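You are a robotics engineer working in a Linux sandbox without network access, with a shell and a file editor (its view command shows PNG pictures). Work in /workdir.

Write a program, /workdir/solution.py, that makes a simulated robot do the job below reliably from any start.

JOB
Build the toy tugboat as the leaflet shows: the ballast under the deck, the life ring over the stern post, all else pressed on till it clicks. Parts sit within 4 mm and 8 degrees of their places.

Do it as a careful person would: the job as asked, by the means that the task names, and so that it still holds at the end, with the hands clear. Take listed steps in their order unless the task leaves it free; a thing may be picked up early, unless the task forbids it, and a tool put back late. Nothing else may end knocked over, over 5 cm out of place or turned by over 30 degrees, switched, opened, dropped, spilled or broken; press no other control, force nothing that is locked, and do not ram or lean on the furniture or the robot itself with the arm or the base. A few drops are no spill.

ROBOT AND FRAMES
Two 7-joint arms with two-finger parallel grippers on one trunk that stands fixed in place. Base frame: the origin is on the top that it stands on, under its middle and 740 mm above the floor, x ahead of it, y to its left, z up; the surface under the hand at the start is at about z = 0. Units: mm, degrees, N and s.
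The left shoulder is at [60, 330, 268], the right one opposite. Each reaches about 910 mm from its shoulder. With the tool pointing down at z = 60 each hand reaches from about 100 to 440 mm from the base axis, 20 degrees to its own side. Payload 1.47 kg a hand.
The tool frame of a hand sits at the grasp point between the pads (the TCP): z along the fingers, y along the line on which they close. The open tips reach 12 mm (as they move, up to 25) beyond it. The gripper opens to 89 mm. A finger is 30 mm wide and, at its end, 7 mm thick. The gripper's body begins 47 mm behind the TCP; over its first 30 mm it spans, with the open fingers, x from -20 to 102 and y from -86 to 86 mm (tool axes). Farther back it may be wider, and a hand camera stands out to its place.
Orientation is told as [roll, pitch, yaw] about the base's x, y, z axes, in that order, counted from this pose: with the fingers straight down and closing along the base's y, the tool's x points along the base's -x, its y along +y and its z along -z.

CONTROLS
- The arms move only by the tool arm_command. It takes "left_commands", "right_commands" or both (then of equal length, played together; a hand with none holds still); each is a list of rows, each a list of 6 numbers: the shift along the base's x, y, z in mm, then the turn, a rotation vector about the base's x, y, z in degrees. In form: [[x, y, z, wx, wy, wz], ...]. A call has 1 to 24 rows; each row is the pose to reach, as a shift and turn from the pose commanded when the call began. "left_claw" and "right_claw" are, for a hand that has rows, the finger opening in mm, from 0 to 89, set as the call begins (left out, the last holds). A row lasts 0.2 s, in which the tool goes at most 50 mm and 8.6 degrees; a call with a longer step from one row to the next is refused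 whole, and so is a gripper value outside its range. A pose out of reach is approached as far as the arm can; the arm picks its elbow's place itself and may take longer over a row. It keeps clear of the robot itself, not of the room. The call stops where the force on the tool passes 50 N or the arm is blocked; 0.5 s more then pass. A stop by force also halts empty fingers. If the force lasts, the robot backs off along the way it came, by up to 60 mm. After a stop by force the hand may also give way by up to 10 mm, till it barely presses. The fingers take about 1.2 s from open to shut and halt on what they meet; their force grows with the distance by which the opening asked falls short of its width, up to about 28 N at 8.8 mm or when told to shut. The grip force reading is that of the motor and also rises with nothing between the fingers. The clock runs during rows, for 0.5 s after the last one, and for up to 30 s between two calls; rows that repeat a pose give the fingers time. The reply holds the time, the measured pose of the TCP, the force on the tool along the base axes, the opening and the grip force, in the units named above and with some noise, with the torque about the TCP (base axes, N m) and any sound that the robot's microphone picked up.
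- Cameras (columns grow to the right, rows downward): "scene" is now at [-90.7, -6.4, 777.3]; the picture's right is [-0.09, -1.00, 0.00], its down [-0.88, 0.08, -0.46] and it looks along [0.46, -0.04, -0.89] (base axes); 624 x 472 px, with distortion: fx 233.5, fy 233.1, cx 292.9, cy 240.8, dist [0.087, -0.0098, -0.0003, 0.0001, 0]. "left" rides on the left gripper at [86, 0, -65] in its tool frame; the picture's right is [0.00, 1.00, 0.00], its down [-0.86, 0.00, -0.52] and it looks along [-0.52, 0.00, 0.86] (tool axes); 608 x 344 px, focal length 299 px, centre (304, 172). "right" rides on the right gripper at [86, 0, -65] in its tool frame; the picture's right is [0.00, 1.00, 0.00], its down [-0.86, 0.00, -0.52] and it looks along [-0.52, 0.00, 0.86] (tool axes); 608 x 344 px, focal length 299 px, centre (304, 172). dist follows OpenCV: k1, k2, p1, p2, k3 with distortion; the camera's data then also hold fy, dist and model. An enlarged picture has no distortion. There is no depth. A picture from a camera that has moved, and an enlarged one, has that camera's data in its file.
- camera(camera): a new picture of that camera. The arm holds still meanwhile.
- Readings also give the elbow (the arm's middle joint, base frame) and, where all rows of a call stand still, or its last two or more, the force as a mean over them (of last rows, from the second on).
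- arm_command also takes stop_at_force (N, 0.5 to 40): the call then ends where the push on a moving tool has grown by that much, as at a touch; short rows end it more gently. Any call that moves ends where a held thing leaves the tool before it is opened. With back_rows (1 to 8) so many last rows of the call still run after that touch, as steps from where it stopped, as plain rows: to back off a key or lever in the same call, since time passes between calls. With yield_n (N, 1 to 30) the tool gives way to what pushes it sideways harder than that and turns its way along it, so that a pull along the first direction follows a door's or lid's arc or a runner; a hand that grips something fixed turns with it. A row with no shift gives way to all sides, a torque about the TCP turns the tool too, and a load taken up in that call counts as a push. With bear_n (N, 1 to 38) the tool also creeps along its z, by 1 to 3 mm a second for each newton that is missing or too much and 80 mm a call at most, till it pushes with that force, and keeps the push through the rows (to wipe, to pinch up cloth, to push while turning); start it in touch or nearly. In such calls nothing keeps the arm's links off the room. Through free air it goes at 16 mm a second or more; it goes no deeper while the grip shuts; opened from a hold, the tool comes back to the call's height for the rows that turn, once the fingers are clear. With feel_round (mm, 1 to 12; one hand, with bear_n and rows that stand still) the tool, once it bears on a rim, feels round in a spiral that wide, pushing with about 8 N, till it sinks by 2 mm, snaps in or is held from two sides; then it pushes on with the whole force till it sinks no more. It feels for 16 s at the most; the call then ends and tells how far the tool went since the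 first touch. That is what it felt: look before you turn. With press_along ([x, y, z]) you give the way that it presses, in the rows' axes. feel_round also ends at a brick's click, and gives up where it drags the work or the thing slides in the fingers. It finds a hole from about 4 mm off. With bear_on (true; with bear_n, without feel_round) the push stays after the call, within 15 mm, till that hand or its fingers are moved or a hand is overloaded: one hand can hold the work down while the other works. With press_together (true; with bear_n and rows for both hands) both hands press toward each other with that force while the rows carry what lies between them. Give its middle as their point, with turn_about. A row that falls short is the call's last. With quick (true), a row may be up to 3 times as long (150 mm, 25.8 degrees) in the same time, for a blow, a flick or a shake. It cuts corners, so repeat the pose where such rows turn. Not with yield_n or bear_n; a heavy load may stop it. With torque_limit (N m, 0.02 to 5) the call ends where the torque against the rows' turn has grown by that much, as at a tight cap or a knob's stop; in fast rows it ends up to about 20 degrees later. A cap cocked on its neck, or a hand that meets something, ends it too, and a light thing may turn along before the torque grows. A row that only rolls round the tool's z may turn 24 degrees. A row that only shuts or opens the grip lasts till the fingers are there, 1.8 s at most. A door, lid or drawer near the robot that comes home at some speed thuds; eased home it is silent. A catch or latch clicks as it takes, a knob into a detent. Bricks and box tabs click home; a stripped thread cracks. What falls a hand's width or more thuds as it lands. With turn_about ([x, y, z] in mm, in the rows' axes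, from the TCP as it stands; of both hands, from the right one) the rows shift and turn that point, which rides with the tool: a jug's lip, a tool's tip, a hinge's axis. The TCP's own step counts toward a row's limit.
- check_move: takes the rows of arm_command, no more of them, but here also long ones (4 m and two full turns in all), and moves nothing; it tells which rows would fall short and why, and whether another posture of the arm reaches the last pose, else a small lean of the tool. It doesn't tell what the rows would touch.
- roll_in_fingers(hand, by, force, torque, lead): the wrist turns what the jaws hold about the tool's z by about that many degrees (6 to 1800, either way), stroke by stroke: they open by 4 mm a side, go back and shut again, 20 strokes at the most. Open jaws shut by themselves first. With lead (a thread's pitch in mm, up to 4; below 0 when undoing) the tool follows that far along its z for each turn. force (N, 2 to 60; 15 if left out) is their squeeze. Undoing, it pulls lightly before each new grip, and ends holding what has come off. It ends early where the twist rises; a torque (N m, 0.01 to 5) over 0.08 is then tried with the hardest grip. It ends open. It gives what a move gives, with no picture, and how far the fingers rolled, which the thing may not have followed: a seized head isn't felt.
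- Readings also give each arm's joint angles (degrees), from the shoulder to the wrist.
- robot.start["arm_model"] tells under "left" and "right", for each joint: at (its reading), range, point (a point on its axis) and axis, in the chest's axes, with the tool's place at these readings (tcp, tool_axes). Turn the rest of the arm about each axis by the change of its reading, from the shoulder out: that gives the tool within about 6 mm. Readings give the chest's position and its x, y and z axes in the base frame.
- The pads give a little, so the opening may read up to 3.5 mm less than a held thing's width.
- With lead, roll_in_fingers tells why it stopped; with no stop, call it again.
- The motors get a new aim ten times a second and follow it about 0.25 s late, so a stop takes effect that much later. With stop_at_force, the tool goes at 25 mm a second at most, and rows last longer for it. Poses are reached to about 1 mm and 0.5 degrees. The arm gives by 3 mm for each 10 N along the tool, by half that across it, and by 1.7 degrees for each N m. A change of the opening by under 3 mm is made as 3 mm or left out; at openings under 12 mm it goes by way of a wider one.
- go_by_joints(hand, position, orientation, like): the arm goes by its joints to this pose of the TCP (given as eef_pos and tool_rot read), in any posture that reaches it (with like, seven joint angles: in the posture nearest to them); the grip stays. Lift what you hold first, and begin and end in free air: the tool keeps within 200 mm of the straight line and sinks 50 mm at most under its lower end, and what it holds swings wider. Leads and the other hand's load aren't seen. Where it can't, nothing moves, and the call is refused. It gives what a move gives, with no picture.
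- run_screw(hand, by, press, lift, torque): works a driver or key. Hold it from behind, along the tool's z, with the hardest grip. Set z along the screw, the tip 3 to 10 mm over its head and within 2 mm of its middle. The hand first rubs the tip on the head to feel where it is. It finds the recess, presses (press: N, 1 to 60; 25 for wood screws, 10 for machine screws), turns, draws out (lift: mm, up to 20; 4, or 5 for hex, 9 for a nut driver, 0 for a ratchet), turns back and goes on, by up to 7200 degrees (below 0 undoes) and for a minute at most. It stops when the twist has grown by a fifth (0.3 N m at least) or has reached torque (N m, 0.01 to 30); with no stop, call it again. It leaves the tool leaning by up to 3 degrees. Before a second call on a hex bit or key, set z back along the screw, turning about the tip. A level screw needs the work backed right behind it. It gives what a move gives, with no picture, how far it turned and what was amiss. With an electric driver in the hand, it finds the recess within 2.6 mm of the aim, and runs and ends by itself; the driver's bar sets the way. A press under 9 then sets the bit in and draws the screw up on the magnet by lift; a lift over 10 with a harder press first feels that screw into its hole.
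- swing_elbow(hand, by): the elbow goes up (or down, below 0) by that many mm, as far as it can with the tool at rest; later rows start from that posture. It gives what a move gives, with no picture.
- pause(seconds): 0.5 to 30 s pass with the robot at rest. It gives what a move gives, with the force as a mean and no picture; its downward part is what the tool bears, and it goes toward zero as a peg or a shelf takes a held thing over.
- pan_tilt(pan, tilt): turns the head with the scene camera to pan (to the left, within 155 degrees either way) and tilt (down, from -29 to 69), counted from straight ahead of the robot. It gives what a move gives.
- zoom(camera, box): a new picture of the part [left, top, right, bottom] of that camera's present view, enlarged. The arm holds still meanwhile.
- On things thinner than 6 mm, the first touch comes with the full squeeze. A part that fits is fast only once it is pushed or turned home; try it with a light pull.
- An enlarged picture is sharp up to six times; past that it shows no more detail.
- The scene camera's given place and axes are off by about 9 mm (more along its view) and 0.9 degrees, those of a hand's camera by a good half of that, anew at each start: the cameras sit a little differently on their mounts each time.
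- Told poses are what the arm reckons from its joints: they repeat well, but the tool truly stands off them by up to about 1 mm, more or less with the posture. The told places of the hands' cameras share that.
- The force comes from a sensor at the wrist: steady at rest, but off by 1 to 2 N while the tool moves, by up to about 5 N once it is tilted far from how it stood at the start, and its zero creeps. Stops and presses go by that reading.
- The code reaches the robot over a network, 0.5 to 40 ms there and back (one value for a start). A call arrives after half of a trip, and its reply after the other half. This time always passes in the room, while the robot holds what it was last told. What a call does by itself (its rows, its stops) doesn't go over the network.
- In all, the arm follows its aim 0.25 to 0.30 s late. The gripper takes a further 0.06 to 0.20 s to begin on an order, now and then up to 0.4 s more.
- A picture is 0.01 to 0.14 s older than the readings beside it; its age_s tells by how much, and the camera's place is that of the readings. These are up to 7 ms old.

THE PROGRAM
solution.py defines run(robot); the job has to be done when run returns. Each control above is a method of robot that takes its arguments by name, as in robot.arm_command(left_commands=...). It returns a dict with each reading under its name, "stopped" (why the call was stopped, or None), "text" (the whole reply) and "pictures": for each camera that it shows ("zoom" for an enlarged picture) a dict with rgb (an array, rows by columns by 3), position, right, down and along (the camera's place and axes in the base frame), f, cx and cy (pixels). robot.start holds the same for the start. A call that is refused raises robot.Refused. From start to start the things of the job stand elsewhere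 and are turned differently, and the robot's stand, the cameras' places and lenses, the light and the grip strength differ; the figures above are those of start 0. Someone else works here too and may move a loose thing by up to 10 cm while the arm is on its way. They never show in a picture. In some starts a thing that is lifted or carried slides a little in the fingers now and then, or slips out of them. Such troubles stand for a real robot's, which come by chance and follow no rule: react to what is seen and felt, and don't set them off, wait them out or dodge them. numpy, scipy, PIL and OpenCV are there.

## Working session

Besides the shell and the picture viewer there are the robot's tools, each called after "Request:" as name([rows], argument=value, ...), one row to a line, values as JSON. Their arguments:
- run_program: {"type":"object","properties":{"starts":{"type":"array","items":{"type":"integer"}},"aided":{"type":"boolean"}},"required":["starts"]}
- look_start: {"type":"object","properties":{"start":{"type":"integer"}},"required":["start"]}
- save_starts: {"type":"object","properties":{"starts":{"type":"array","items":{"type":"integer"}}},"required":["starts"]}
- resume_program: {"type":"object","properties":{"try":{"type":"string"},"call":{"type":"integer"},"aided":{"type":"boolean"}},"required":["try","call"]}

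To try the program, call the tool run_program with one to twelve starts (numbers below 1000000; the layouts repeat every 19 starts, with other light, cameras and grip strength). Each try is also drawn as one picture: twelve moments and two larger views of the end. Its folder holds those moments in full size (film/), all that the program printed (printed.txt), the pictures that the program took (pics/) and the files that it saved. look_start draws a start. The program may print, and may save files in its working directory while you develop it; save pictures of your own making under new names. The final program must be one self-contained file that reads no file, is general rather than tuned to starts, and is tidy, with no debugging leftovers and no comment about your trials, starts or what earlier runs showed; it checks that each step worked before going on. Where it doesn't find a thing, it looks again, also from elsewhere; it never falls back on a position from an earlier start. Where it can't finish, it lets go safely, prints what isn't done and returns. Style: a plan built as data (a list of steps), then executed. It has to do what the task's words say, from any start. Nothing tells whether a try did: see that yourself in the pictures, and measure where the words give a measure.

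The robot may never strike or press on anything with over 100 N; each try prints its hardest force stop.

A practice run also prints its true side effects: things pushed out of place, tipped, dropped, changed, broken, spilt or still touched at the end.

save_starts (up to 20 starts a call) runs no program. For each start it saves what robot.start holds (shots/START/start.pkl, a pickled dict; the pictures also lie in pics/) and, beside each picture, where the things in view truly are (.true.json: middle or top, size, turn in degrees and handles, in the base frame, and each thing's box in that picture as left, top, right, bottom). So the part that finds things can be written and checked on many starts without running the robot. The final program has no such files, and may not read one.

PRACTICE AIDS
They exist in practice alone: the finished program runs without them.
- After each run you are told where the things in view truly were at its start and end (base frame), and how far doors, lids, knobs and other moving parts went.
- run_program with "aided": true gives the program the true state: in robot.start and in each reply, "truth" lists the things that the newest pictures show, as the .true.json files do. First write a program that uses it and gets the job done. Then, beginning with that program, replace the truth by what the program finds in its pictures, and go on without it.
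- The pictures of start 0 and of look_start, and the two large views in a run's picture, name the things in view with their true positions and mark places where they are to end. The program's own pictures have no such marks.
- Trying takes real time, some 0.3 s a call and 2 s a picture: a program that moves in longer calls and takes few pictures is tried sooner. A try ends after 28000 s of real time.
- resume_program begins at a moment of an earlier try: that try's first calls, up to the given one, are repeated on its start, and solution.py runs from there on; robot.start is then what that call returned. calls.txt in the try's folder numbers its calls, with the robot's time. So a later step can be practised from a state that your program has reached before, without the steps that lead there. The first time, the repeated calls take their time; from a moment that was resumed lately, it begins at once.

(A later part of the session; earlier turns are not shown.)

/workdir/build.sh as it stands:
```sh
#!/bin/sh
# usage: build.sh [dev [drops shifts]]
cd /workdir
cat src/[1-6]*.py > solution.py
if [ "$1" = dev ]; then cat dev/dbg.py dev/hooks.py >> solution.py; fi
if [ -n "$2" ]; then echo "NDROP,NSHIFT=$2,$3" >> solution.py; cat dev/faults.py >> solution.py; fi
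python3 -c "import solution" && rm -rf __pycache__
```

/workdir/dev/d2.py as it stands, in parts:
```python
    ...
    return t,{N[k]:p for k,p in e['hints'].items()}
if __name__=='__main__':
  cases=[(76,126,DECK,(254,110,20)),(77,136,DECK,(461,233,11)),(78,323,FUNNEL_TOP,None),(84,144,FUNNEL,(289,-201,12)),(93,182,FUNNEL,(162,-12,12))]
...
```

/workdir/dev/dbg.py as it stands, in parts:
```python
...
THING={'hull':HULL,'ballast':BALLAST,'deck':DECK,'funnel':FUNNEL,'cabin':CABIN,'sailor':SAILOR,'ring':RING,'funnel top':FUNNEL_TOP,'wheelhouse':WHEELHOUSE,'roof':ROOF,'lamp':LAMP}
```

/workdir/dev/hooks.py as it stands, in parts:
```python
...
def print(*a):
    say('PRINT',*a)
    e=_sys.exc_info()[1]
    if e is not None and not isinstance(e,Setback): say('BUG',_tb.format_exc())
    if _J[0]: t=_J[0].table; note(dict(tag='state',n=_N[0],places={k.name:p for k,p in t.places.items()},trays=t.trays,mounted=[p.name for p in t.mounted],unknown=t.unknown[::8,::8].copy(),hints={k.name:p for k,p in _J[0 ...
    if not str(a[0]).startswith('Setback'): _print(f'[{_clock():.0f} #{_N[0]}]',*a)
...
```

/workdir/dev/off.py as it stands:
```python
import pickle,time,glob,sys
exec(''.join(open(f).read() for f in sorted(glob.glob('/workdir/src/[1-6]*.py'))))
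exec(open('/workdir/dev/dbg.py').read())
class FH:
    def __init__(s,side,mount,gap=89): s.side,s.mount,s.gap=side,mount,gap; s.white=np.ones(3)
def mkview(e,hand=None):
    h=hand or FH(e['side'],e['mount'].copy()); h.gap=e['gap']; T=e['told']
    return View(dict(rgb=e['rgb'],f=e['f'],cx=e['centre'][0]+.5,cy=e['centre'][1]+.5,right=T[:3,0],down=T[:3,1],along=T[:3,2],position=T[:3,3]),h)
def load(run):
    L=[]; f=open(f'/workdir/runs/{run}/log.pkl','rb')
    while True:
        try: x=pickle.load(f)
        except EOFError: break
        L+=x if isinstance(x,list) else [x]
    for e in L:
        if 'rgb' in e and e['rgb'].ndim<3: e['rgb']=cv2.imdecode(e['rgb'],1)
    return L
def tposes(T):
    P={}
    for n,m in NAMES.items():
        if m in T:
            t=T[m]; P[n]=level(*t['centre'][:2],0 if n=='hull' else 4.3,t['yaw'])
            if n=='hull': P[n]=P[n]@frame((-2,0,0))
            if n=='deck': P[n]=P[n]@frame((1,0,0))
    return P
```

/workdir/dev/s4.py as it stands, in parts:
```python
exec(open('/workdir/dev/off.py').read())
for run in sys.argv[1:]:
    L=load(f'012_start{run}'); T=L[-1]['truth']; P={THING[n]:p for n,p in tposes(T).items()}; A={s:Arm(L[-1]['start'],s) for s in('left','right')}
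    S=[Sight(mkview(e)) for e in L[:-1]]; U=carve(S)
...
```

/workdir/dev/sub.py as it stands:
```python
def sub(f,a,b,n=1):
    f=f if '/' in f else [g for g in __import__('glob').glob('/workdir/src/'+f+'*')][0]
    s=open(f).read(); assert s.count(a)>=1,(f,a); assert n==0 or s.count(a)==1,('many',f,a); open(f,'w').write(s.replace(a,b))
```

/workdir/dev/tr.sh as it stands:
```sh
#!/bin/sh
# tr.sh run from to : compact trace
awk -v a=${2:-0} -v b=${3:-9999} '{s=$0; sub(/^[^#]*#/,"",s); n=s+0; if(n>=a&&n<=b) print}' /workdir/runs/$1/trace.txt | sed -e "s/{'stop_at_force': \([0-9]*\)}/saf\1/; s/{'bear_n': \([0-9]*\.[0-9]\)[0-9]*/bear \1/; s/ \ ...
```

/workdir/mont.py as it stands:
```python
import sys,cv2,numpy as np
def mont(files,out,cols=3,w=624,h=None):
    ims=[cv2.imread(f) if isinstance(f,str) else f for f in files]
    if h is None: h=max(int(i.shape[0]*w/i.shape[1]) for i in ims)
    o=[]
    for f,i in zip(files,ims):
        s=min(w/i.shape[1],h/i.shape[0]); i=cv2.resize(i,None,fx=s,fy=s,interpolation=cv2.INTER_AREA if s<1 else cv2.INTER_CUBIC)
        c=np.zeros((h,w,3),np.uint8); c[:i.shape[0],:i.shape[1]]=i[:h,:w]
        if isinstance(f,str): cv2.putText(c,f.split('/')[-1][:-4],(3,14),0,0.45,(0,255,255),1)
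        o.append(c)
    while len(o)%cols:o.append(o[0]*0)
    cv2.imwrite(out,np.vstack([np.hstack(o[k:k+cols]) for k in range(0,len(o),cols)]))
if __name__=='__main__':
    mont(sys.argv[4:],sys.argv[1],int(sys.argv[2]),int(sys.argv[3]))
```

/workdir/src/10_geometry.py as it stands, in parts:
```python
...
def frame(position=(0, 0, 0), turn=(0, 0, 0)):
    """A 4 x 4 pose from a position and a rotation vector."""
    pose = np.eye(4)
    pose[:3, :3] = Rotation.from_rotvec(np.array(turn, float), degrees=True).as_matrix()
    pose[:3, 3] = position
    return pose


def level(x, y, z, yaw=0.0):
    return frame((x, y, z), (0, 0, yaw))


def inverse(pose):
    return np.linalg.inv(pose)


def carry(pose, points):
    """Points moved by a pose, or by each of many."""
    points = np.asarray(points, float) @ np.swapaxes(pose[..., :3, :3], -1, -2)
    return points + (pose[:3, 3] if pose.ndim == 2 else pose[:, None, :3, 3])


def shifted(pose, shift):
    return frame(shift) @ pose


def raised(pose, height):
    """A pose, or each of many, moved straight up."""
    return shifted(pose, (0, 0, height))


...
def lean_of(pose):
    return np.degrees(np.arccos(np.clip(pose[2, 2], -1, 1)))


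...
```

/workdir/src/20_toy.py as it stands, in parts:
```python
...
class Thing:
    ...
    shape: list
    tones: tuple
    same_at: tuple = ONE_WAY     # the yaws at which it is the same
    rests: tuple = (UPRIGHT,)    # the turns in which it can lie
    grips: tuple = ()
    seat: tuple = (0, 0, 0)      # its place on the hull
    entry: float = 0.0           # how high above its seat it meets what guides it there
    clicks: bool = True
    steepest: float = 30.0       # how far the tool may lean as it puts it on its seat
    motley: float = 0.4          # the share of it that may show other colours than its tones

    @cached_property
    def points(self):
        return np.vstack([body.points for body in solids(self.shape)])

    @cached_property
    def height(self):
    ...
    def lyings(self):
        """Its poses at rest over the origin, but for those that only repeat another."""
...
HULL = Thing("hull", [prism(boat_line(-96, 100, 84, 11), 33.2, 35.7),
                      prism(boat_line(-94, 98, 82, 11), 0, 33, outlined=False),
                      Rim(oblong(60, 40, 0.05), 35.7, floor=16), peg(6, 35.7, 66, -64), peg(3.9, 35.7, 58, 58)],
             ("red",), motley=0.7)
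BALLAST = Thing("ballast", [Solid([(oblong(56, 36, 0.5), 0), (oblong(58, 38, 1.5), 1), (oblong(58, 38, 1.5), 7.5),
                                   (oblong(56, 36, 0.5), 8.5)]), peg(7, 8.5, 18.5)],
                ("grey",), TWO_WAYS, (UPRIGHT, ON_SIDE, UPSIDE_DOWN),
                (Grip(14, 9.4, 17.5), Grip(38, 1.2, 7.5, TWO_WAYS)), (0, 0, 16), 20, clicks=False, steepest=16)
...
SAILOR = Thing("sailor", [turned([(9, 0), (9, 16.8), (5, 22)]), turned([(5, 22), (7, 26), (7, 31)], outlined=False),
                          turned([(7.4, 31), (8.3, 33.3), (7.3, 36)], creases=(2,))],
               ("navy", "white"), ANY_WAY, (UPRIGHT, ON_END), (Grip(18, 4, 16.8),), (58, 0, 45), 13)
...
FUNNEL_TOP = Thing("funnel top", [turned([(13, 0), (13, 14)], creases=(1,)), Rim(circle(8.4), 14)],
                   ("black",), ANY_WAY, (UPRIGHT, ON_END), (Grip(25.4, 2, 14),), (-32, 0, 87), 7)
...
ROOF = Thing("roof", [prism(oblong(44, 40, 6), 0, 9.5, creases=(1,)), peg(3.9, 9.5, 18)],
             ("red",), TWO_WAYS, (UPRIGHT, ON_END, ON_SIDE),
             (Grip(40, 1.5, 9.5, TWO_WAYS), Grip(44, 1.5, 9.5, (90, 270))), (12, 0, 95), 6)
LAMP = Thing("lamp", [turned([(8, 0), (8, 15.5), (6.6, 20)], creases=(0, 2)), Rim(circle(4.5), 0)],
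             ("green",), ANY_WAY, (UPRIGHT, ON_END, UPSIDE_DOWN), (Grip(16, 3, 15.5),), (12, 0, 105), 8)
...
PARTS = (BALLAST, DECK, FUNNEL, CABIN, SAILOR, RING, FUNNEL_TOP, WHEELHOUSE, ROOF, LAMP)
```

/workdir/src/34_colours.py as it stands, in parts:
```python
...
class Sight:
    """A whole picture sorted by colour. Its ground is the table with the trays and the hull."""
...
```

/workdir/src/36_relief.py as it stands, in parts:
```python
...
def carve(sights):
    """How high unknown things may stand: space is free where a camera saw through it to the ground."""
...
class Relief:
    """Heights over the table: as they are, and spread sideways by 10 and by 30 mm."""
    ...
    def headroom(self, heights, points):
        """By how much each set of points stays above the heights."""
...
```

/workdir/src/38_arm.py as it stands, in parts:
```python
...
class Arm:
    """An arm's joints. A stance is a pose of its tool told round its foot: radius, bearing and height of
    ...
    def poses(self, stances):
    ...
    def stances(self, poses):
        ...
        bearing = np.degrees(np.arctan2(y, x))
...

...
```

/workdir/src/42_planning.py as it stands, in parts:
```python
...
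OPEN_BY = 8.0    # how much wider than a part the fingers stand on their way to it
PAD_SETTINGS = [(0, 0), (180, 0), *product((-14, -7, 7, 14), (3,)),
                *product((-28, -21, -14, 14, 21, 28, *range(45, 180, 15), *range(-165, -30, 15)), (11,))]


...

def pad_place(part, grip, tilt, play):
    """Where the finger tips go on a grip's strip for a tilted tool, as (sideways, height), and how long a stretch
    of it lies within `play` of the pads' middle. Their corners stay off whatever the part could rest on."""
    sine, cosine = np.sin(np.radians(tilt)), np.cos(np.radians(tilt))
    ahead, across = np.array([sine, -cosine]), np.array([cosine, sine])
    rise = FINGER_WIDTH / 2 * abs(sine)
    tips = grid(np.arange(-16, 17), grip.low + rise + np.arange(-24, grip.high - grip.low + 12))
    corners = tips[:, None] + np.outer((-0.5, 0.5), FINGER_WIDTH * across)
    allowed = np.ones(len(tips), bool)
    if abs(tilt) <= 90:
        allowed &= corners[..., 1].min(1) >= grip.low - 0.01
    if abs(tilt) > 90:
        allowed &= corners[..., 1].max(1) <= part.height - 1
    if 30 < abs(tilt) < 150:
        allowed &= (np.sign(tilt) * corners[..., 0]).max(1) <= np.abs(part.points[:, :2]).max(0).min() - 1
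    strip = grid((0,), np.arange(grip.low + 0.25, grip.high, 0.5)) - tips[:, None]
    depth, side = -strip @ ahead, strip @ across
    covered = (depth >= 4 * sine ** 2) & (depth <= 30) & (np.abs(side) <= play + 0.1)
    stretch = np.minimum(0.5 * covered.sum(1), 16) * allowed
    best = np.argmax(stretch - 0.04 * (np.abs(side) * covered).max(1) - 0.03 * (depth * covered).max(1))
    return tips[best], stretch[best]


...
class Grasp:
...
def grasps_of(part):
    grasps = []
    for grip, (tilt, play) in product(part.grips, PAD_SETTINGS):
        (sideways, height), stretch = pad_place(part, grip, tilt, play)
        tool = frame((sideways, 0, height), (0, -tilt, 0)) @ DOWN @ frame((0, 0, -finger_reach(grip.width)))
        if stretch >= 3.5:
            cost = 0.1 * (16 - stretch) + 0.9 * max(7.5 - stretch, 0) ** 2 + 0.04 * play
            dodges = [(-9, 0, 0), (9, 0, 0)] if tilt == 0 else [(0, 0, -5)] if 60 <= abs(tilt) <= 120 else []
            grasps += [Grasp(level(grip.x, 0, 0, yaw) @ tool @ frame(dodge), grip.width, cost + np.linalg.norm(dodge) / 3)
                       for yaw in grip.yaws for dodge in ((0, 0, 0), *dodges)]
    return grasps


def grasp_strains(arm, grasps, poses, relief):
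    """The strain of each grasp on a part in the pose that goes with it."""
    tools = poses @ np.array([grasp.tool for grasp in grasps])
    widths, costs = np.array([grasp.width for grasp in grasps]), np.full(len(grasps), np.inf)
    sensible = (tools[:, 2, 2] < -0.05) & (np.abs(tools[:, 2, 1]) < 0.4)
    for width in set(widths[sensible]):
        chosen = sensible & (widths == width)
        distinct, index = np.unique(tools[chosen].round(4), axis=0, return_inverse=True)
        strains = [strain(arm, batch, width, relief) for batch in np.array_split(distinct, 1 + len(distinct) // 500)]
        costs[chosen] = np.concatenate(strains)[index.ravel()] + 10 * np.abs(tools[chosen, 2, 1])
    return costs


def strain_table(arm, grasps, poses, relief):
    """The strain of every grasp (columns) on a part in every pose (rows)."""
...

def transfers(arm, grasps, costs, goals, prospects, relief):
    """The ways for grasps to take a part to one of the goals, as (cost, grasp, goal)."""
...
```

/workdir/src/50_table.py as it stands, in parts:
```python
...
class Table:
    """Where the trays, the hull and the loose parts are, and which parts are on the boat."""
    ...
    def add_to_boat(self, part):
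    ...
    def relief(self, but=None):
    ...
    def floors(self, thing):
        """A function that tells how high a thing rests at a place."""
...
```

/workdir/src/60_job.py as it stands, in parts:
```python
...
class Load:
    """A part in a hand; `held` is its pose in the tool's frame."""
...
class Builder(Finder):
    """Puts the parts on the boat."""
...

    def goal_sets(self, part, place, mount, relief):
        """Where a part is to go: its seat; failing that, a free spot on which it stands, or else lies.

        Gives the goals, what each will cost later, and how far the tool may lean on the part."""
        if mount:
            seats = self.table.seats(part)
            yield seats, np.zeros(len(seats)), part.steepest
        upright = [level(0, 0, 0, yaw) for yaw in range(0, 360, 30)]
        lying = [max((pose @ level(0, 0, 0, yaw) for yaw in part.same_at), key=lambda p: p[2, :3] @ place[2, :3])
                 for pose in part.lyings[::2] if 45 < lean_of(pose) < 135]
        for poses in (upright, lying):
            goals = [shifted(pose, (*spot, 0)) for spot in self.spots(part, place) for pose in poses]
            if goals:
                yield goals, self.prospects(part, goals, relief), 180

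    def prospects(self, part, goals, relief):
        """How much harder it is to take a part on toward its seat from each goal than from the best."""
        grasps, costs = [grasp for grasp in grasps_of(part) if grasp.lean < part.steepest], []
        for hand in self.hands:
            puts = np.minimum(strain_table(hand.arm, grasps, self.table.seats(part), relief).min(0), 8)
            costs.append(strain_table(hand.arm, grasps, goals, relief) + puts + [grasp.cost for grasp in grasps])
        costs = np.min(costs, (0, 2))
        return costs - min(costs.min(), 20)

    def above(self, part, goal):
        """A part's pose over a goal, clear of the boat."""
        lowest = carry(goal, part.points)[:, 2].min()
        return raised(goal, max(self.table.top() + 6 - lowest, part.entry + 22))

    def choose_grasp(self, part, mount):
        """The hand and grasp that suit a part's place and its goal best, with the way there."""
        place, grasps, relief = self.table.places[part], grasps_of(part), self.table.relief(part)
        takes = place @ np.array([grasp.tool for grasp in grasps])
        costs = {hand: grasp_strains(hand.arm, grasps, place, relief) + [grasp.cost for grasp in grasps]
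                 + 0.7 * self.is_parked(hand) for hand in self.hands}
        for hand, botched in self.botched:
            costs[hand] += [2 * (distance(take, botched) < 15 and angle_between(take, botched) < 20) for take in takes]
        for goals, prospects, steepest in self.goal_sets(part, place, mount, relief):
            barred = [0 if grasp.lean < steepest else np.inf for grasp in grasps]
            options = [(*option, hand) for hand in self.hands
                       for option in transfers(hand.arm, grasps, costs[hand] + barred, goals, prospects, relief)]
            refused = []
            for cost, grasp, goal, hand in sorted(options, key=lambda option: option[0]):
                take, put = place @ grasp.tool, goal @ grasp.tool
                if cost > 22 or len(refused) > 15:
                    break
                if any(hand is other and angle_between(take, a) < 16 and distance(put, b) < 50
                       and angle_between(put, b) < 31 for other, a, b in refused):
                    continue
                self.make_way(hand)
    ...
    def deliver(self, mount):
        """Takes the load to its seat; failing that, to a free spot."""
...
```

```bash
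cd /workdir && cat > dev/s5.py <<'EOF'
# offline: how many stagings does a dropped part need
exec(open('/workdir/dev/off.py').read())
class MH:
    def __init__(s,start,side): s.side=side; s.arm=Arm(start,side); s.gap=89; s.pose=s.arm.poses(np.array([380,0,300,0,0,0.]))
    def can(s,p): return True
def job(run):
    L=load(f'012_start{run}'); T=L[-1]['truth']; P={THING[n]:p for n,p in tposes(T).items()}
    b=Builder.__new__(Builder); b.hands=[MH(L[-1]['start'],s) for s in('left','right')]; b.table=Table(); b.load=None; b.hints={}; b.botched=[]
    b.table.unknown=carve([Sight(mkview(e)) for e in L[:-1]]); b.table.trays=[level(*T[k]['centre'][:2],0,T[k]['yaw']) for k in T if 'tray' in k]
    b.make_way=lambda h:None
    return b,P
def steps(b,part,faced=False):
    out=''; t=b.table
    for turn in range(6):
        ready=not(part is SAILOR and lean_of(t.places[part])>1)
        if part is SAILOR and ready: t.faced.add(part)
        try: hand,grasp,way=b.choose_grasp(part,ready)
        except Setback: return out+' NONE'
        res={}
        b.go=lambda *a,**k:None; b.insert=lambda on:res.update(seat=1); b.put_down=lambda g:res.update(goal=g); b.release=lambda:None
        take=t.places.pop(part)@grasp.tool; old=hand.pose; hand.pose=raised(take,60); b.load=Load(hand,part,grasp.width,inverse(grasp.tool))
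        try: b.deliver(ready)
        except Setback: return out+' NOWAY'
        finally: b.load=None; hand.pose=old
        out+=f' {hand.side[0]}{hand.arm.stances(take)[4]:.0f}/{grasp.lean:.0f}'
        if 'seat' in res: return out+' ok'
        t.places[part]=res['goal']; out+=f'>{lean_of(res["goal"]):.0f}'
    return out+' LOOP'
if __name__=='__main__':
  mode=sys.argv[1]
  for run in sys.argv[2:]:
    b,P=job(run); rng=np.random.default_rng(int(run)); t=b.table
    if mode=='plain':
        t.places=dict(P); o=''; t0=time.time()
        for part in PARTS:
            o+=' | '+part.name[:4]+steps(b,part).replace(' ok',''); t.add_to_boat(part)
        print(run,o,round(time.time()-t0),flush=True); continue
    for k,part in enumerate(PARTS):
        ly=[p for p in part.lyings if lean_of(p)>1]
        if not ly: continue
        t.places={th:p for th,p in P.items() if th not in PARTS[:k+1]}; t.mounted=list(PARTS[:k]); t.faced=set(); R=t.relief()
        for _ in range(200):
            a=rng.uniform(0,1); xy=a*P[part][:2,3]+(1-a)*P[HULL][:2,3]+rng.normal(0,50,2)
            pose=shifted(level(0,0,0,rng.uniform(0,360))@ly[rng.integers(len(ly))],(*xy,0)); pose=raised(pose,t.floors(part)(pose[:3,3]))
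            if pose[2,3]<45 and R.headroom(R.exact,carry(pose,part.points))>-0.3 and min(np.hypot(*(xy-h.arm.foot[:2])) for h in b.hands)>120: break
        t.places[part]=pose; t0=time.time()
        print(run,part.name,xy.round(),round(lean_of(pose)),'r',[round(np.hypot(*(xy-h.arm.foot[:2]))) for h in b.hands],steps(b,part),round(time.time()-t0),flush=True)
EOF
ls runs | grep 012_; (python3 dev/s5.py plain 19 20 21 22 23 24 > /tmp/a.txt 2>&1 &  python3 dev/s5.py drop 19 20 21 > /tmp/b.txt 2>&1; wait); cat /tmp/a.txt /tmp/b.txt
```

```text
012_start19
012_start20
012_start21
012_start23
012_start24
012_start29
012_start32
012_start33
012_start34
012_start35
012_start36
012_start37
19  | ball l14/14 | deck r-0/0 | funn r21/21 | cabi l-0/0 | sail r-0/0 | life r-0/0 | funn r21/21 | whee r-0/0 | roof r-0/0 | lamp r14/14 8
20  | ball l-0/0 | deck l-0/0 | funn l-0/0 | cabi r-0/0 | sail l-0/0 | life l-0/0 | funn l-0/0 | whee r-0/0 | roof l-0/0 | lamp l7/7 8
21  | ball l14/14 | deck l-0/0 | funn r7/7 | cabi r-0/0 | sail r-0/0 | life r-0/0 | funn r21/21 | whee l-0/0 | roof l-0/0 | lamp r28/28 6
Traceback (most recent call last):
  File "/workdir/dev/s5.py", line 32, in <module>
    b,P=job(run); rng=np.random.default_rng(int(run)); t=b.table
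        ~~~^^^^^
  File "/workdir/dev/s5.py", line 7, in job
    L=load(f'012_start{run}'); T=L[-1]['truth']; P={THING[n]:p for n,p in tposes(T).items()}
  File "<string>", line 10, in load
FileNotFoundError: [Errno 2] No such file or directory: '/workdir/runs/012_start22/log.pkl'
19 ballast [252.  99.] 90 r [301, 470]  NONE 2
19 funnel [ 186. -175.] 90 r [520, 200]  NONE 2
19 cabin [ 187. -302.] 90 r [644, 131]  r30/60>0 l-0/0 ok 3
19 sailor [150. -33.] 90 r [375, 310]  NONE 1
19 funnel top [ 90. -72.] 90 r [404, 259]  NONE 2
19 wheelhouse [ 266. -157.] 90 r [529, 269]  NONE 1
19 roof [ 222. -328.] 90 r [677, 162]  NONE 1
19 lamp [ 236. -301.] 90 r [656, 179]  NONE 2
20 ballast [512. 345.] 90 r [452, 813]  NONE 1
20 funnel [311. 144.] 90 r [312, 537]  r29/60>0 l-0/0 ok 4
20 cabin [339.  63.] 180 r [386, 482]  r-60/120>90 l-69/21>0 l-0/0 ok 5
20 sailor [302. 277.] 90 r [248, 654]  NONE 1
20 funnel top [185.  26.] 90 r [329, 377]  l15/75>0 l-0/0 ok 3
20 wheelhouse [382.  -5.] 90 r [465, 458]  NONE 1
20 roof [228.  64.] 90 r [315, 429]  NONE 1
20 lamp [316. 103.] 90 r [342, 503]  NONE 1
21 ballast [230. 223.] 180 r [201, 579]  NONE 1
21 funnel [ 249. -127.] 90 r [495, 277]  NONE 1
21 cabin [318. -78.] 90 r [483, 360]  l-0/90>90 r-69/21 ok 2
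21 sailor [111.  42.] 90 r [292, 376]  NONE 1
21 funnel top [ 240. -274.] 90 r [630, 189]  NONE 1
21 wheelhouse [ 184. -228.] 180 r [572, 161]  NONE 1
21 roof [ 184. -230.] 90 r [573, 160]  NONE 1
21 lamp [ 249. -345.] 90 r [701, 189]  NONE 1
```

```bash
cd /workdir && python3 - <<'EOF'
exec(open('dev/sub.py').read())
s=open('src/60_job.py').read()
a=s.index('    def goal_sets'); b=s.index('    def above(')
s=s[:a]+'''    def goal_sets(self, part, place, mount, relief):
        """Where a part is to go: its seat; failing that, a free spot on which it stands, or else lies.

        Gives the goals, how hard it is to go on from each, and how far the tool may lean on the part."""
        seats, spots = self.table.seats(part), self.spots(part, place)
        if mount:
            yield seats, np.zeros(len(seats)), part.steepest
        upright = [level(0, 0, 0, yaw) for yaw in range(0, 360, 30)]
        lying = [max((pose @ level(0, 0, 0, yaw) for yaw in part.same_at), key=lambda p: p[2, :3] @ place[2, :3])
                 for pose in part.lyings[::2] if 45 < lean_of(pose) < 135]
        grasps = [grasp for grasp in grasps_of(part) if grasp.lean < 80]

        def strains_at(poses):
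            return np.array([strain_table(hand.arm, grasps, poses, relief) for hand in self.hands])

        onward = np.minimum(strains_at(seats).min(1, keepdims=True), 10) + barred(grasps, part.steepest)
        for poses in (upright, lying):
            goals = [shifted(pose, (*spot, 0)) for spot in spots for pose in poses]
            if goals:
                strains = strains_at(goals)
                prospects = (strains + onward + [grasp.cost for grasp in grasps]).min((0, 2))
                prospects -= min(prospects.min(), 20)
                yield goals, prospects, np.inf
                onward = np.minimum(onward, 4 + (strains + prospects[:, None]).min(1, keepdims=True))

'''+s[b:]
open('src/60_job.py','w').write(s)
sub('60','''            barred = [0 if grasp.lean < steepest else np.inf for grasp in grasps]
            options = [(*option, hand) for hand in self.hands
                       for option in transfers(hand.arm, grasps, costs[hand] + barred, goals, prospects, relief)]
''','''            options = [(*option, hand) for hand in self.hands for option in transfers(
                hand.arm, grasps, costs[hand] + barred(grasps, steepest), goals, prospects, relief)]
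''')
sub('42','''PAD_SETTINGS = [(0, 0), (180, 0), *product((-14, -7, 7, 14), (3,)),
                *product((-28, -21, -14, 14, 21, 28, *range(45, 180, 15), *range(-165, -30, 15)), (11,))]
''','''SIDELONG = (15, 22, 30, 45, 60, 68, 75, 90, 105, 112, 120, 135, 150, 158, 165)
PAD_SETTINGS = [(0, 0, False), (180, 0, False), *product((-14, -7, 7, 14), (3,), (False,)),
                *product((-28, -21, -14, 14, 21, 28), (11,), (False,)),
                *product((*SIDELONG, *np.negative(SIDELONG)), (11,), (True,))]
''')
sub('42','def pad_place(part, grip, tilt, play):','def pad_place(part, grip, tilt, play, on_side):')
sub('42','    if 30 < abs(tilt) < 150:\n','    if on_side:\n')
sub('42','''    for grip, (tilt, play) in product(part.grips, PAD_SETTINGS):
        (sideways, height), stretch = pad_place(part, grip, tilt, play)
''','''    for grip, (tilt, play, on_side) in product(part.grips, PAD_SETTINGS):
        (sideways, height), stretch = pad_place(part, grip, tilt, play, on_side)
''')
sub('42','+ 0.04 * play\n','+ 0.04 * play + 1.5 * on_side\n')
sub('42','''def grasp_strains(''','''def barred(grasps, steepest):
    return np.array([0 if grasp.lean < steepest else np.inf for grasp in grasps])


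def grasp_strains(''')
sub('20','steepest: float = 30.0 ','steepest: float = 31.0 ')
EOF
./build.sh; (python3 dev/s5.py drop 23 24 29 > /tmp/a.txt 2>&1 &  python3 dev/s5.py drop 19 20 21 > /tmp/b.txt 2>&1; wait); cat /tmp/b.txt /tmp/a.txt
```

```text
19 ballast [252.  99.] 90 r [301, 470]  NONE 2
19 funnel [ 186. -175.] 90 r [520, 200]  l-0/90>90 r15/75>0 r-0/0 ok 11
19 cabin [ 187. -302.] 90 r [644, 131]  r30/60>0 l-0/0 ok 3
19 sailor [150. -33.] 90 r [375, 310]  NONE 1
19 funnel top [ 90. -72.] 90 r [404, 259]  l-0/90>90 r-0/90>90 r-0/90>90 r-0/90>90 r-0/90>90 r-0/90>90 LOOP 29
19 wheelhouse [ 266. -157.] 90 r [529, 269]  NONE 2
19 roof [ 222. -328.] 90 r [677, 162]  NONE 1
19 lamp [ 236. -301.] 90 r [656, 179]  NONE 2
20 ballast [512. 345.] 90 r [452, 813]  NONE 2
20 funnel [311. 144.] 90 r [312, 537]  l-15/105>90 l15/75>0 l-0/0 ok 12
20 cabin [339.  63.] 180 r [386, 482]  l30/150>90 r30/60>0 l-0/0 ok 11
20 sailor [302. 277.] 90 r [248, 654]  l-0/90>90 l-0/90>90 l-0/90>90 l-0/90>90 l-0/90>90 l-0/90>90 LOOP 25
20 funnel top [185.  26.] 90 r [329, 377]  l15/75>0 l-0/0 ok 5
20 wheelhouse [382.  -5.] 90 r [465, 458]  NONE 3
20 roof [228.  64.] 90 r [315, 429]  NONE 2
20 lamp [316. 103.] 90 r [342, 503]  r-0/90>90 l-0/90>90 l-0/90>90 l-0/90>90 l-0/90>90 l-0/90>90 LOOP 24
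21 ballast [230. 223.] 180 r [201, 579]  NONE 3
21 funnel [ 249. -127.] 90 r [495, 277]  r-0/90>90 r-60/30 ok 8
21 cabin [318. -78.] 90 r [483, 360]  l-0/90>90 r-69/21 ok 9
21 sailor [111.  42.] 90 r [292, 376]  r-0/90>90 l-0/90>90 l-0/90>90 l-0/90>90 l-0/90>90 l-0/90>90 LOOP 35
21 funnel top [ 240. -274.] 90 r [630, 189]  l-15/105>90 r15/75>0 r-0/0 ok 18
21 wheelhouse [ 184. -228.] 180 r [572, 161]  NONE 5
21 roof [ 184. -230.] 90 r [573, 160]  NONE 3
21 lamp [ 249. -345.] 90 r [701, 189]  NONE 3
23 ballast [210.  48.] 90 r [320, 406]  NONE 2
23 funnel [ 157. -253.] 90 r [591, 124]  r29/60>0 r-0/0 ok 5
23 cabin [ 280. -182.] 90 r [557, 265]  l30/60>0 r-0/0 ok 4
23 sailor [121.  -5.] 90 r [341, 331]  r-0/90>90 l-0/90>90 l-0/90>90 l-0/90>90 l-0/90>90 l-0/90>90 LOOP 19
23 funnel top [ 246. -263.] 90 r [622, 197]  l-0/90>90 r-0/90>90 l-0/90>90 l-0/90>90 l-0/90>90 l-0/90>90 LOOP 31
23 wheelhouse [ 320. -136.] 90 r [534, 324]  l22/68>0 r7/7 ok 4
23 roof [ 215. -439.] 90 r [785, 189]  NONE 1
23 lamp [ 204. -260.] 90 r [608, 160]  NONE 2
24 ballast [421. 184.] 90 r [389, 628]  NONE 2
24 funnel [380.  94.] 90 r [397, 531]  NONE 3
24 cabin [353.   6.] 90 r [437, 445]  r-0/90>90 l-62/28 ok 6
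24 sailor [444. 181.] 90 r [412, 639]  l-0/90>90 l-0/90>90 l-0/90>90 l-0/90>90 l-0/90>90 l-0/90>90 LOOP 24
24 funnel top [118.  88.] 90 r [249, 422]  r-0/90>90 l15/75>0 r-0/0 ok 12
24 wheelhouse [241.  34.] 90 r [347, 406]  l-0/90>90 l-60/30 ok 7
24 roof [168. -90.] 90 r [433, 263]  NONE 2
24 lamp [366. -74.] 90 r [507, 398]  r-0/90>90 r-0/90>90 r-0/90>90 r-0/90>90 r-0/90>90 r-0/90>90 LOOP 27
29 ballast [180. 125.] 90 r [238, 471]  r-0/90>90 l-0/90>90 l-0/90>90 l-0/90>90 l-0/90>90 l-0/90>90 LOOP 47
29 funnel [  76. -164.] 90 r [495, 166]  r-15/75>90 l-60/30 ok 13
29 cabin [ 331. -169.] 90 r [568, 315]  l15/75>0 r-0/0 ok 7
29 sailor [199.  -5.] 90 r [363, 353]  NONE 2
29 funnel top [ 109. -185.] 90 r [517, 153]  NONE 3
29 wheelhouse [ 244. -197.] 90 r [558, 227]  l-0/90>90 l-68/22 ok 9
29 roof [ 288. -370.] 90 r [736, 231]  l15/105>90 l-76/14 ok 5
29 lamp [ 224. -429.] 90 r [776, 191]  NONE 2
```

```bash
cd /workdir && cat > /tmp/t.py <<'EOF'
import sys; sys.argv=['x']; __name__='m'
exec(open('/workdir/dev/s5.py').read())
b,P=job('20'); t=b.table; t.places=dict(P); print('hull',P[HULL][:2,3])
R=Relief(0*t.unknown,[]); arm=b.hands[0].arm
for part in (SAILOR,LAMP,FUNNEL_TOP,ROOF,BALLAST):
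    print(part.name)
    for g in grasps_of(part):
        if abs(g.tool[1,1]-1)>1e-6 or g.tool[0,2]<0.2 or g.lean>80: continue
        up=[level(500,330,0,y) for y in range(0,360,30)]; ly=[shifted(p,(500,330,0)) for p in part.lyings if 45<lean_of(p)<135]
        g2=Grasp(g.tool@frame(turn=(0,0,180)),g.width,0)
        u=strain_table(arm,[g,g2],up,R).min(0); l=strain_table(arm,[g,g2],ly,R).min(0)
        print('  ',round(g.lean),g.width,g.tool[:3,3].round(1),'cost',round(g.cost,1),'up',u.round(1),'lying',l.round(1))
EOF
python3 /tmp/t.py
```

```text
hull [384.14 198.  ]
sailor
   14 18 [-3.   0.  31.9] cost 0.7 up [1.1 1.1] lying [inf inf]
   14 18 [ 3.   0.  31.9] cost 0.9 up [1.1 1.1] lying [inf inf]
   21 18 [ 1.   0.  32.7] cost 0.9 up [1.7 1.7] lying [inf inf]
   28 18 [-1.7  0.  33.1] cost 1.0 up [2.2 2.2] lying [inf inf]
   15 18 [-13.5   0.   32. ] cost 3.1 up [1.2 1.2] lying [inf inf]
   22 18 [-15.4   0.   32.8] cost 11.2 up [1.8 1.8] lying [11. inf]
lamp
   14 16 [-3.   0.  30.9] cost 0.8 up [1.1 1.1] lying [inf inf]
   14 16 [ 3.   0.  30.9] cost 0.9 up [1.1 1.1] lying [inf inf]
   21 16 [ 1.   0.  31.7] cost 1.0 up [1.7 1.7] lying [inf inf]
   28 16 [-1.7  0.  32.1] cost 1.0 up [2.2 2.2] lying [inf inf]
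   15 16 [-14.5   0.   31. ] cost 5.0 up [1.2 1.2] lying [inf inf]
   22 16 [-16.4   0.   31.8] cost 17.6 up [1.8 1.8] lying [11. inf]
funnel top
   14 25.4 [-3.   0.  29.8] cost 0.8 up [1.1 1.1] lying [inf inf]
   14 25.4 [ 3.   0.  29.8] cost 1.0 up [1.1 1.1] lying [inf inf]
   21 25.4 [ 1.1  0.  30.6] cost 1.0 up [1.7 1.7] lying [inf inf]
   28 25.4 [-1.7  0.  31. ] cost 1.1 up [3.7 3.7] lying [inf inf]
   15 25.4 [-9.4  0.  29.9] cost 3.1 up [1.2 1.2] lying [inf inf]
   22 25.4 [-11.3   0.   30.7] cost 8.7 up [1.8 1.8] lying [11. inf]
   68 25.4 [-17.1   0.   25.2] cost 14.2 up [inf 8.4] lying [3.3 3.3]
   68 25.4 [-21.7   0.   27.1] cost 15.8 up [inf 8.4] lying [1.8 1.8]
   75 25.4 [-17.    0.   22.9] cost 3.1 up [ inf 10.4] lying [1.2 1.2]
   75 25.4 [-21.9   0.   24.2] cost 4.7 up [ inf 10.4] lying [1.2 1.2]
roof
   14 40 [-2.8  0.  28.3] cost 6.8 up [1.1 1.1] lying [ 9. inf]
   14 40 [ 3.2  0.  28.3] cost 2.3 up [1.1 1.1] lying [inf inf]
   21 40 [ 1.4  0.  29.2] cost 3.5 up [3.2 3.2] lying [inf inf]
   28 40 [-1.2  0.  29.6] cost 5.1 up [3.7 3.7] lying [inf inf]
   15 40 [-2.2  0.  28.5] cost 8.7 up [1.2 1.2] lying [10.4  inf]
   22 40 [-3.9  0.  29.3] cost 14.2 up [3.3 3.3] lying [ 7. inf]
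ballast
   14 14 [-3.   0.  37.3] cost 6.8 up [1.1 1.1] lying [inf inf]
   14 14 [ 3.   0.  37.3] cost 2.3 up [1.1 1.1] lying [inf inf]
   21 14 [ 1.1  0.  38.1] cost 3.5 up [1.7 1.7] lying [inf inf]
   28 14 [-1.7  0.  38.5] cost 5.1 up [2.2 2.2] lying [inf inf]
   15 14 [-4.5  0.  37.4] cost 11.2 up [1.2 1.2] lying [inf inf]
   22 14 [-5.4  0.  38.2] cost 17.6 up [1.8 1.8] lying [inf inf]
   14 38 [-2.8  0.  28.2] cost 15.8 up [2.6 2.6] lying [inf inf]
   14 38 [ 3.2  0.  28.2] cost 7.2 up [2.6 2.6] lying [inf inf]
   21 38 [ 1.4  0.  29.1] cost 9.7 up [3.2 3.2] lying [inf inf]
   28 38 [-1.3  0.  29.5] cost 12.7 up [3.7 3.7] lying [inf inf]
```

```bash
cd /workdir && W=180 dev/tr.sh 021_start84 168 250 | grep -v 'elbow\|unwound\| at ' | head -40;  W=180 dev/tr.sh 021_start92 160 222 | grep -v 'elbow\|unwound\| at ' | head -44
```

```text
[252.5 #169] examine funnel lead [244 -187 12.] -> [244.9 -187.8 12] [7.7 90] 0.98 3 ([246, -187, 12], -94, 90)
[270.1 #175] == funnel left [556 -69 30 65 15 0.] w 24 top 350.0
[279.1 #180] locate funnel [222.25 -185.33 12 2.64 90] 0.98 ([246, -187, 12], -94, 90)
[288.9 #186] held funnel [221.17 -185.07 40.21] [0.97, 0.96] gap 24.0
[295.6 #190] insert funnel [464 -67 86 -66 -75 -1.] [-89 -38 123 129 94 106 -153.]
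[295.6 #191] slip funnel [-0 0 0.03 -0 0 -0] 0.99
[295.6 #192] hull [252.21 -107.23 23.73] [0, 0.29, 0.32] ([257, -110, 33], 0, 0)
[295.6 #192] PRINT Setback: the hull isn't where it was.
[302.7 #197] notice hull[256 -110 0 1 0.]
[309.2 #200] insert funnel [462 -67 86 -66 -75 -1.] [29 22 10 130 76 76 -151.]
[309.2 #201] slip funnel [0 -0 -0.1 -0 0 -0] 0.97
[309.2 #202] hull [256.89 -108.73 0.07] [0.89] ([257, -110, 33], 0, 0)
[311.3 #205] slip funnel [0 -0 -0.04 -0 0 -0] 0.97
[311.3 #206] hull [253.96 -104.57 1.59] [0, 0, 0.39] ([257, -110, 33], 0, 0)
[311.3 #206] offset funnel [0 -4.7 21.5]
[315.5 #208] left saf3 stop [235.1 -92 95.8] F [-0.4 -0.1 0] gap 24.0
[315.5 #209] slip funnel [-0 0 -0.01 -0 0 0] 0.97
[315.5 #209] hull [256.24 -107.93 0.22] [0.85] ([257, -110, 33], 0, 0)
[315.5 #209] offset funnel [-0.2 3.5 9.9]
[321.2 #210] left saf10 [235 -92.3 95.7] F [-0.9 1.2 5.7] gap 24.0
[322.4 #211] left saf3 stop [235 -92.1 95.8] F [-0.4 0.5 0.9] gap 24.0
[322.4 #212] slip funnel [-0 0 -0.01 -0 0 0] 0.97
[322.4 #212] hull [256.67 -109.21 -0.24] [1] ([257, -110, 33], 0, 0)
[322.4 #212] offset funnel [-0.3 4.4 10]
[324.2 #213] PRINT Setback: the funnel didn't go onto its seat.
[326.1 #216] insert funnel [462 -67 86 -67 -75 -1.] [28 23 11 129 74 77 -150.]
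[326.1 #217] slip funnel [0 -0 0.02 -0 0 -0] 0.97
[326.1 #218] hull [256.79 -110.56 -2.95] [0.83] ([257, -110, 33], 0, 0)
[328.5 #221] slip funnel [-0 0 -0.03 -0 0 -0] 0.96
[328.5 #222] hull [269.15 -118.42 -17.16] [0, 0, 0.64] ([257, -110, 33], 0, 0)
[328.5 #222] PRINT Setback: the hull isn't where it was.
[333.5 #226] notice hull[256 -111 0 1 0.]
[339.9 #229] insert funnel [463 -68 86 -66 -75 -1.] [33 23 6 129 76 77 -151.]
[339.9 #230] slip funnel [0 0 -0.05 -0 0 -0] 0.99
[339.9 #231] hull [256.71 -109.01 -0.28] [0.9] ([257, -110, 33], 0, 0)
[342.1 #234] slip funnel [0 0 -0.03 -0 0 -0] 0.98
[342.1 #235] hull [256.48 -111.86 -11.59] [0, 0, 0.47] ([257, -110, 33], 0, 0)
[342.1 #235] offset funnel [0.8 -2.8 21.7]
[346.2 #237] left saf3 stop [240.8 -95.3 96.1] F [-0.3 0.1 0.3] gap 24.0
[346.2 #238] slip funnel [0 0 0.04 -0 0 0] 0.95
[230.3 #165] == funnel right [366 55 30 -52 15 0.] w 24 top 350.0
[235.8 #169] locate funnel [229.92 -32.17 12 92.6 90] 1.0 ([254, -31, 12], -87, 90)
[246.4 #175] held funnel [229.44 -31.86 91.5] [0.99, 0.94] gap 24.1
[251.3 #178] insert funnel [440 71 86 18 -75 -3.] [-16 -62 100 167 171 81 -120.]
[251.3 #179] slip funnel [-0 -0 0.08 -0 -0 0] 0.97
[251.3 #180] hull [195.6 82.7 -91.89] [0.41, 0.44, 0.45] ([192, 75, 33], -108, 0)
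[251.3 #180] PRINT Setback: the hull has been moved.
[253.6 #182] insert funnel [448 72 86 19 -75 -3.] [-18 -60 100 166 169 82 -122.]
[253.6 #183] slip funnel [0 0 -0.01 -0 -0 0] 0.97
[253.6 #184] hull [201.28 78.24 -91.53] [0.73, 0.6, 0.63] ([192, 75, 33], -108, 0)
[257.1 #187] slip funnel [-0 0 0.05 -0 -0 0] 0.97
[257.1 #188] hull [209.75 75.51 -83.2] [0.26, 0.68, 0.65] ([192, 75, 33], -108, 0)
[257.1 #188] offset funnel [0.8 -4.5 21.9]
[262.0 #190] right saf3 stop [207.3 89.9 97.1] F [-0.3 0 0] gap 24.1
[262.0 #191] slip funnel [0 0 -0.01 -0 0 0] 0.97
[262.0 #192] hull [193.42 75.22 -106.55] [0.73, 0.78, 0.89] ([192, 75, 33], -108, 0)
[262.0 #192] offset funnel [0.3 3.4 11.3]
[268.8 #193] right saf10 [207.4 89.7 97] F [-0.4 -0.9 5.2] gap 24.1
[269.9 #194] right saf3 stop [207.2 89.7 97.1] F [-0.4 0.2 0.8] gap 24.1
[269.9 #195] slip funnel [-0 -0 0.04 -0 0 0] 0.96
[269.9 #195] hull [192.43 75.84 -107.75] [0.87] ([192, 75, 33], -109, 0)
[269.9 #195] offset funnel [0.2 3.6 11.4]
[275.8 #196] right saf10 [208 89.7 97.1] F [-0.6 -1.3 5] gap 24.1
[276.9 #197] right saf3 stop [208 89.5 97.1] F [0.2 -0.6 0.2] gap 24.1
[276.9 #198] slip funnel [-0 0 -0.03 -0 0 0] 0.95
[276.9 #198] hull [189.63 77.16 -111.37] [0.93] ([192, 76, 33], -109, 0)
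[276.9 #198] offset funnel [-0.1 5.2 11.3]
[278.4 #199] PRINT Setback: the funnel didn't go onto its seat.
[280.2 #202] insert funnel [441 72 86 15 -75 -3.] [-16 -49 97 166 170 73 -130.]
[280.2 #203] slip funnel [0 -0 -0.08 -0 0 0] 0.97
[280.2 #204] hull [190.81 82.16 -94.7] [0, 0.22, 0] ([192, 76, 33], -109, 0)
[280.2 #204] PRINT Setback: the hull has been moved.
[282.0 #206] insert funnel [446 73 86 16 -75 -3.] [-16 -49 98 165 169 74 -130.]
[282.0 #207] slip funnel [-0 0 0.02 -0 0 0] 0.95
[282.0 #208] hull [183.94 87.62 -92.78] [0, 0.51, 0.5] ([192, 76, 33], -109, 0)
[282.0 #208] PRINT Setback: the hull isn't where it was.
[287.3 #213] notice hull[193 78 0 -109 0.]
[293.0 #216] insert funnel [443 71 86 18 -75 -3.] [169 -70 -120 165 -20 -64 -68.]
[293.0 #217] slip funnel [-0 0 0 -0 0 0.] 0.97
[293.0 #218] hull [192.23 76.81 -115.72] [0, 0.43, 0] ([192, 76, 33], -109, 0)
[295.7 #221] slip funnel [0 -0 0.1 -0 0 0] 0.95
[295.7 #222] hull [193.48 77.98 -108.25] [0, 0.56, 0] ([192, 76, 33], -109, 0)
[295.7 #222] offset funnel [-0.6 3.1 22.1]
```

```bash
cd /workdir/runs/021_start84; python3 ../../mont.py /tmp/m.png 3 608 192_hull.jpg 202_hull.jpg 206_hull.jpg 209_hull.jpg ../021_start92/180_hull.jpg ../021_start92/188_hull.jpg
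```

```text
(no output)
```

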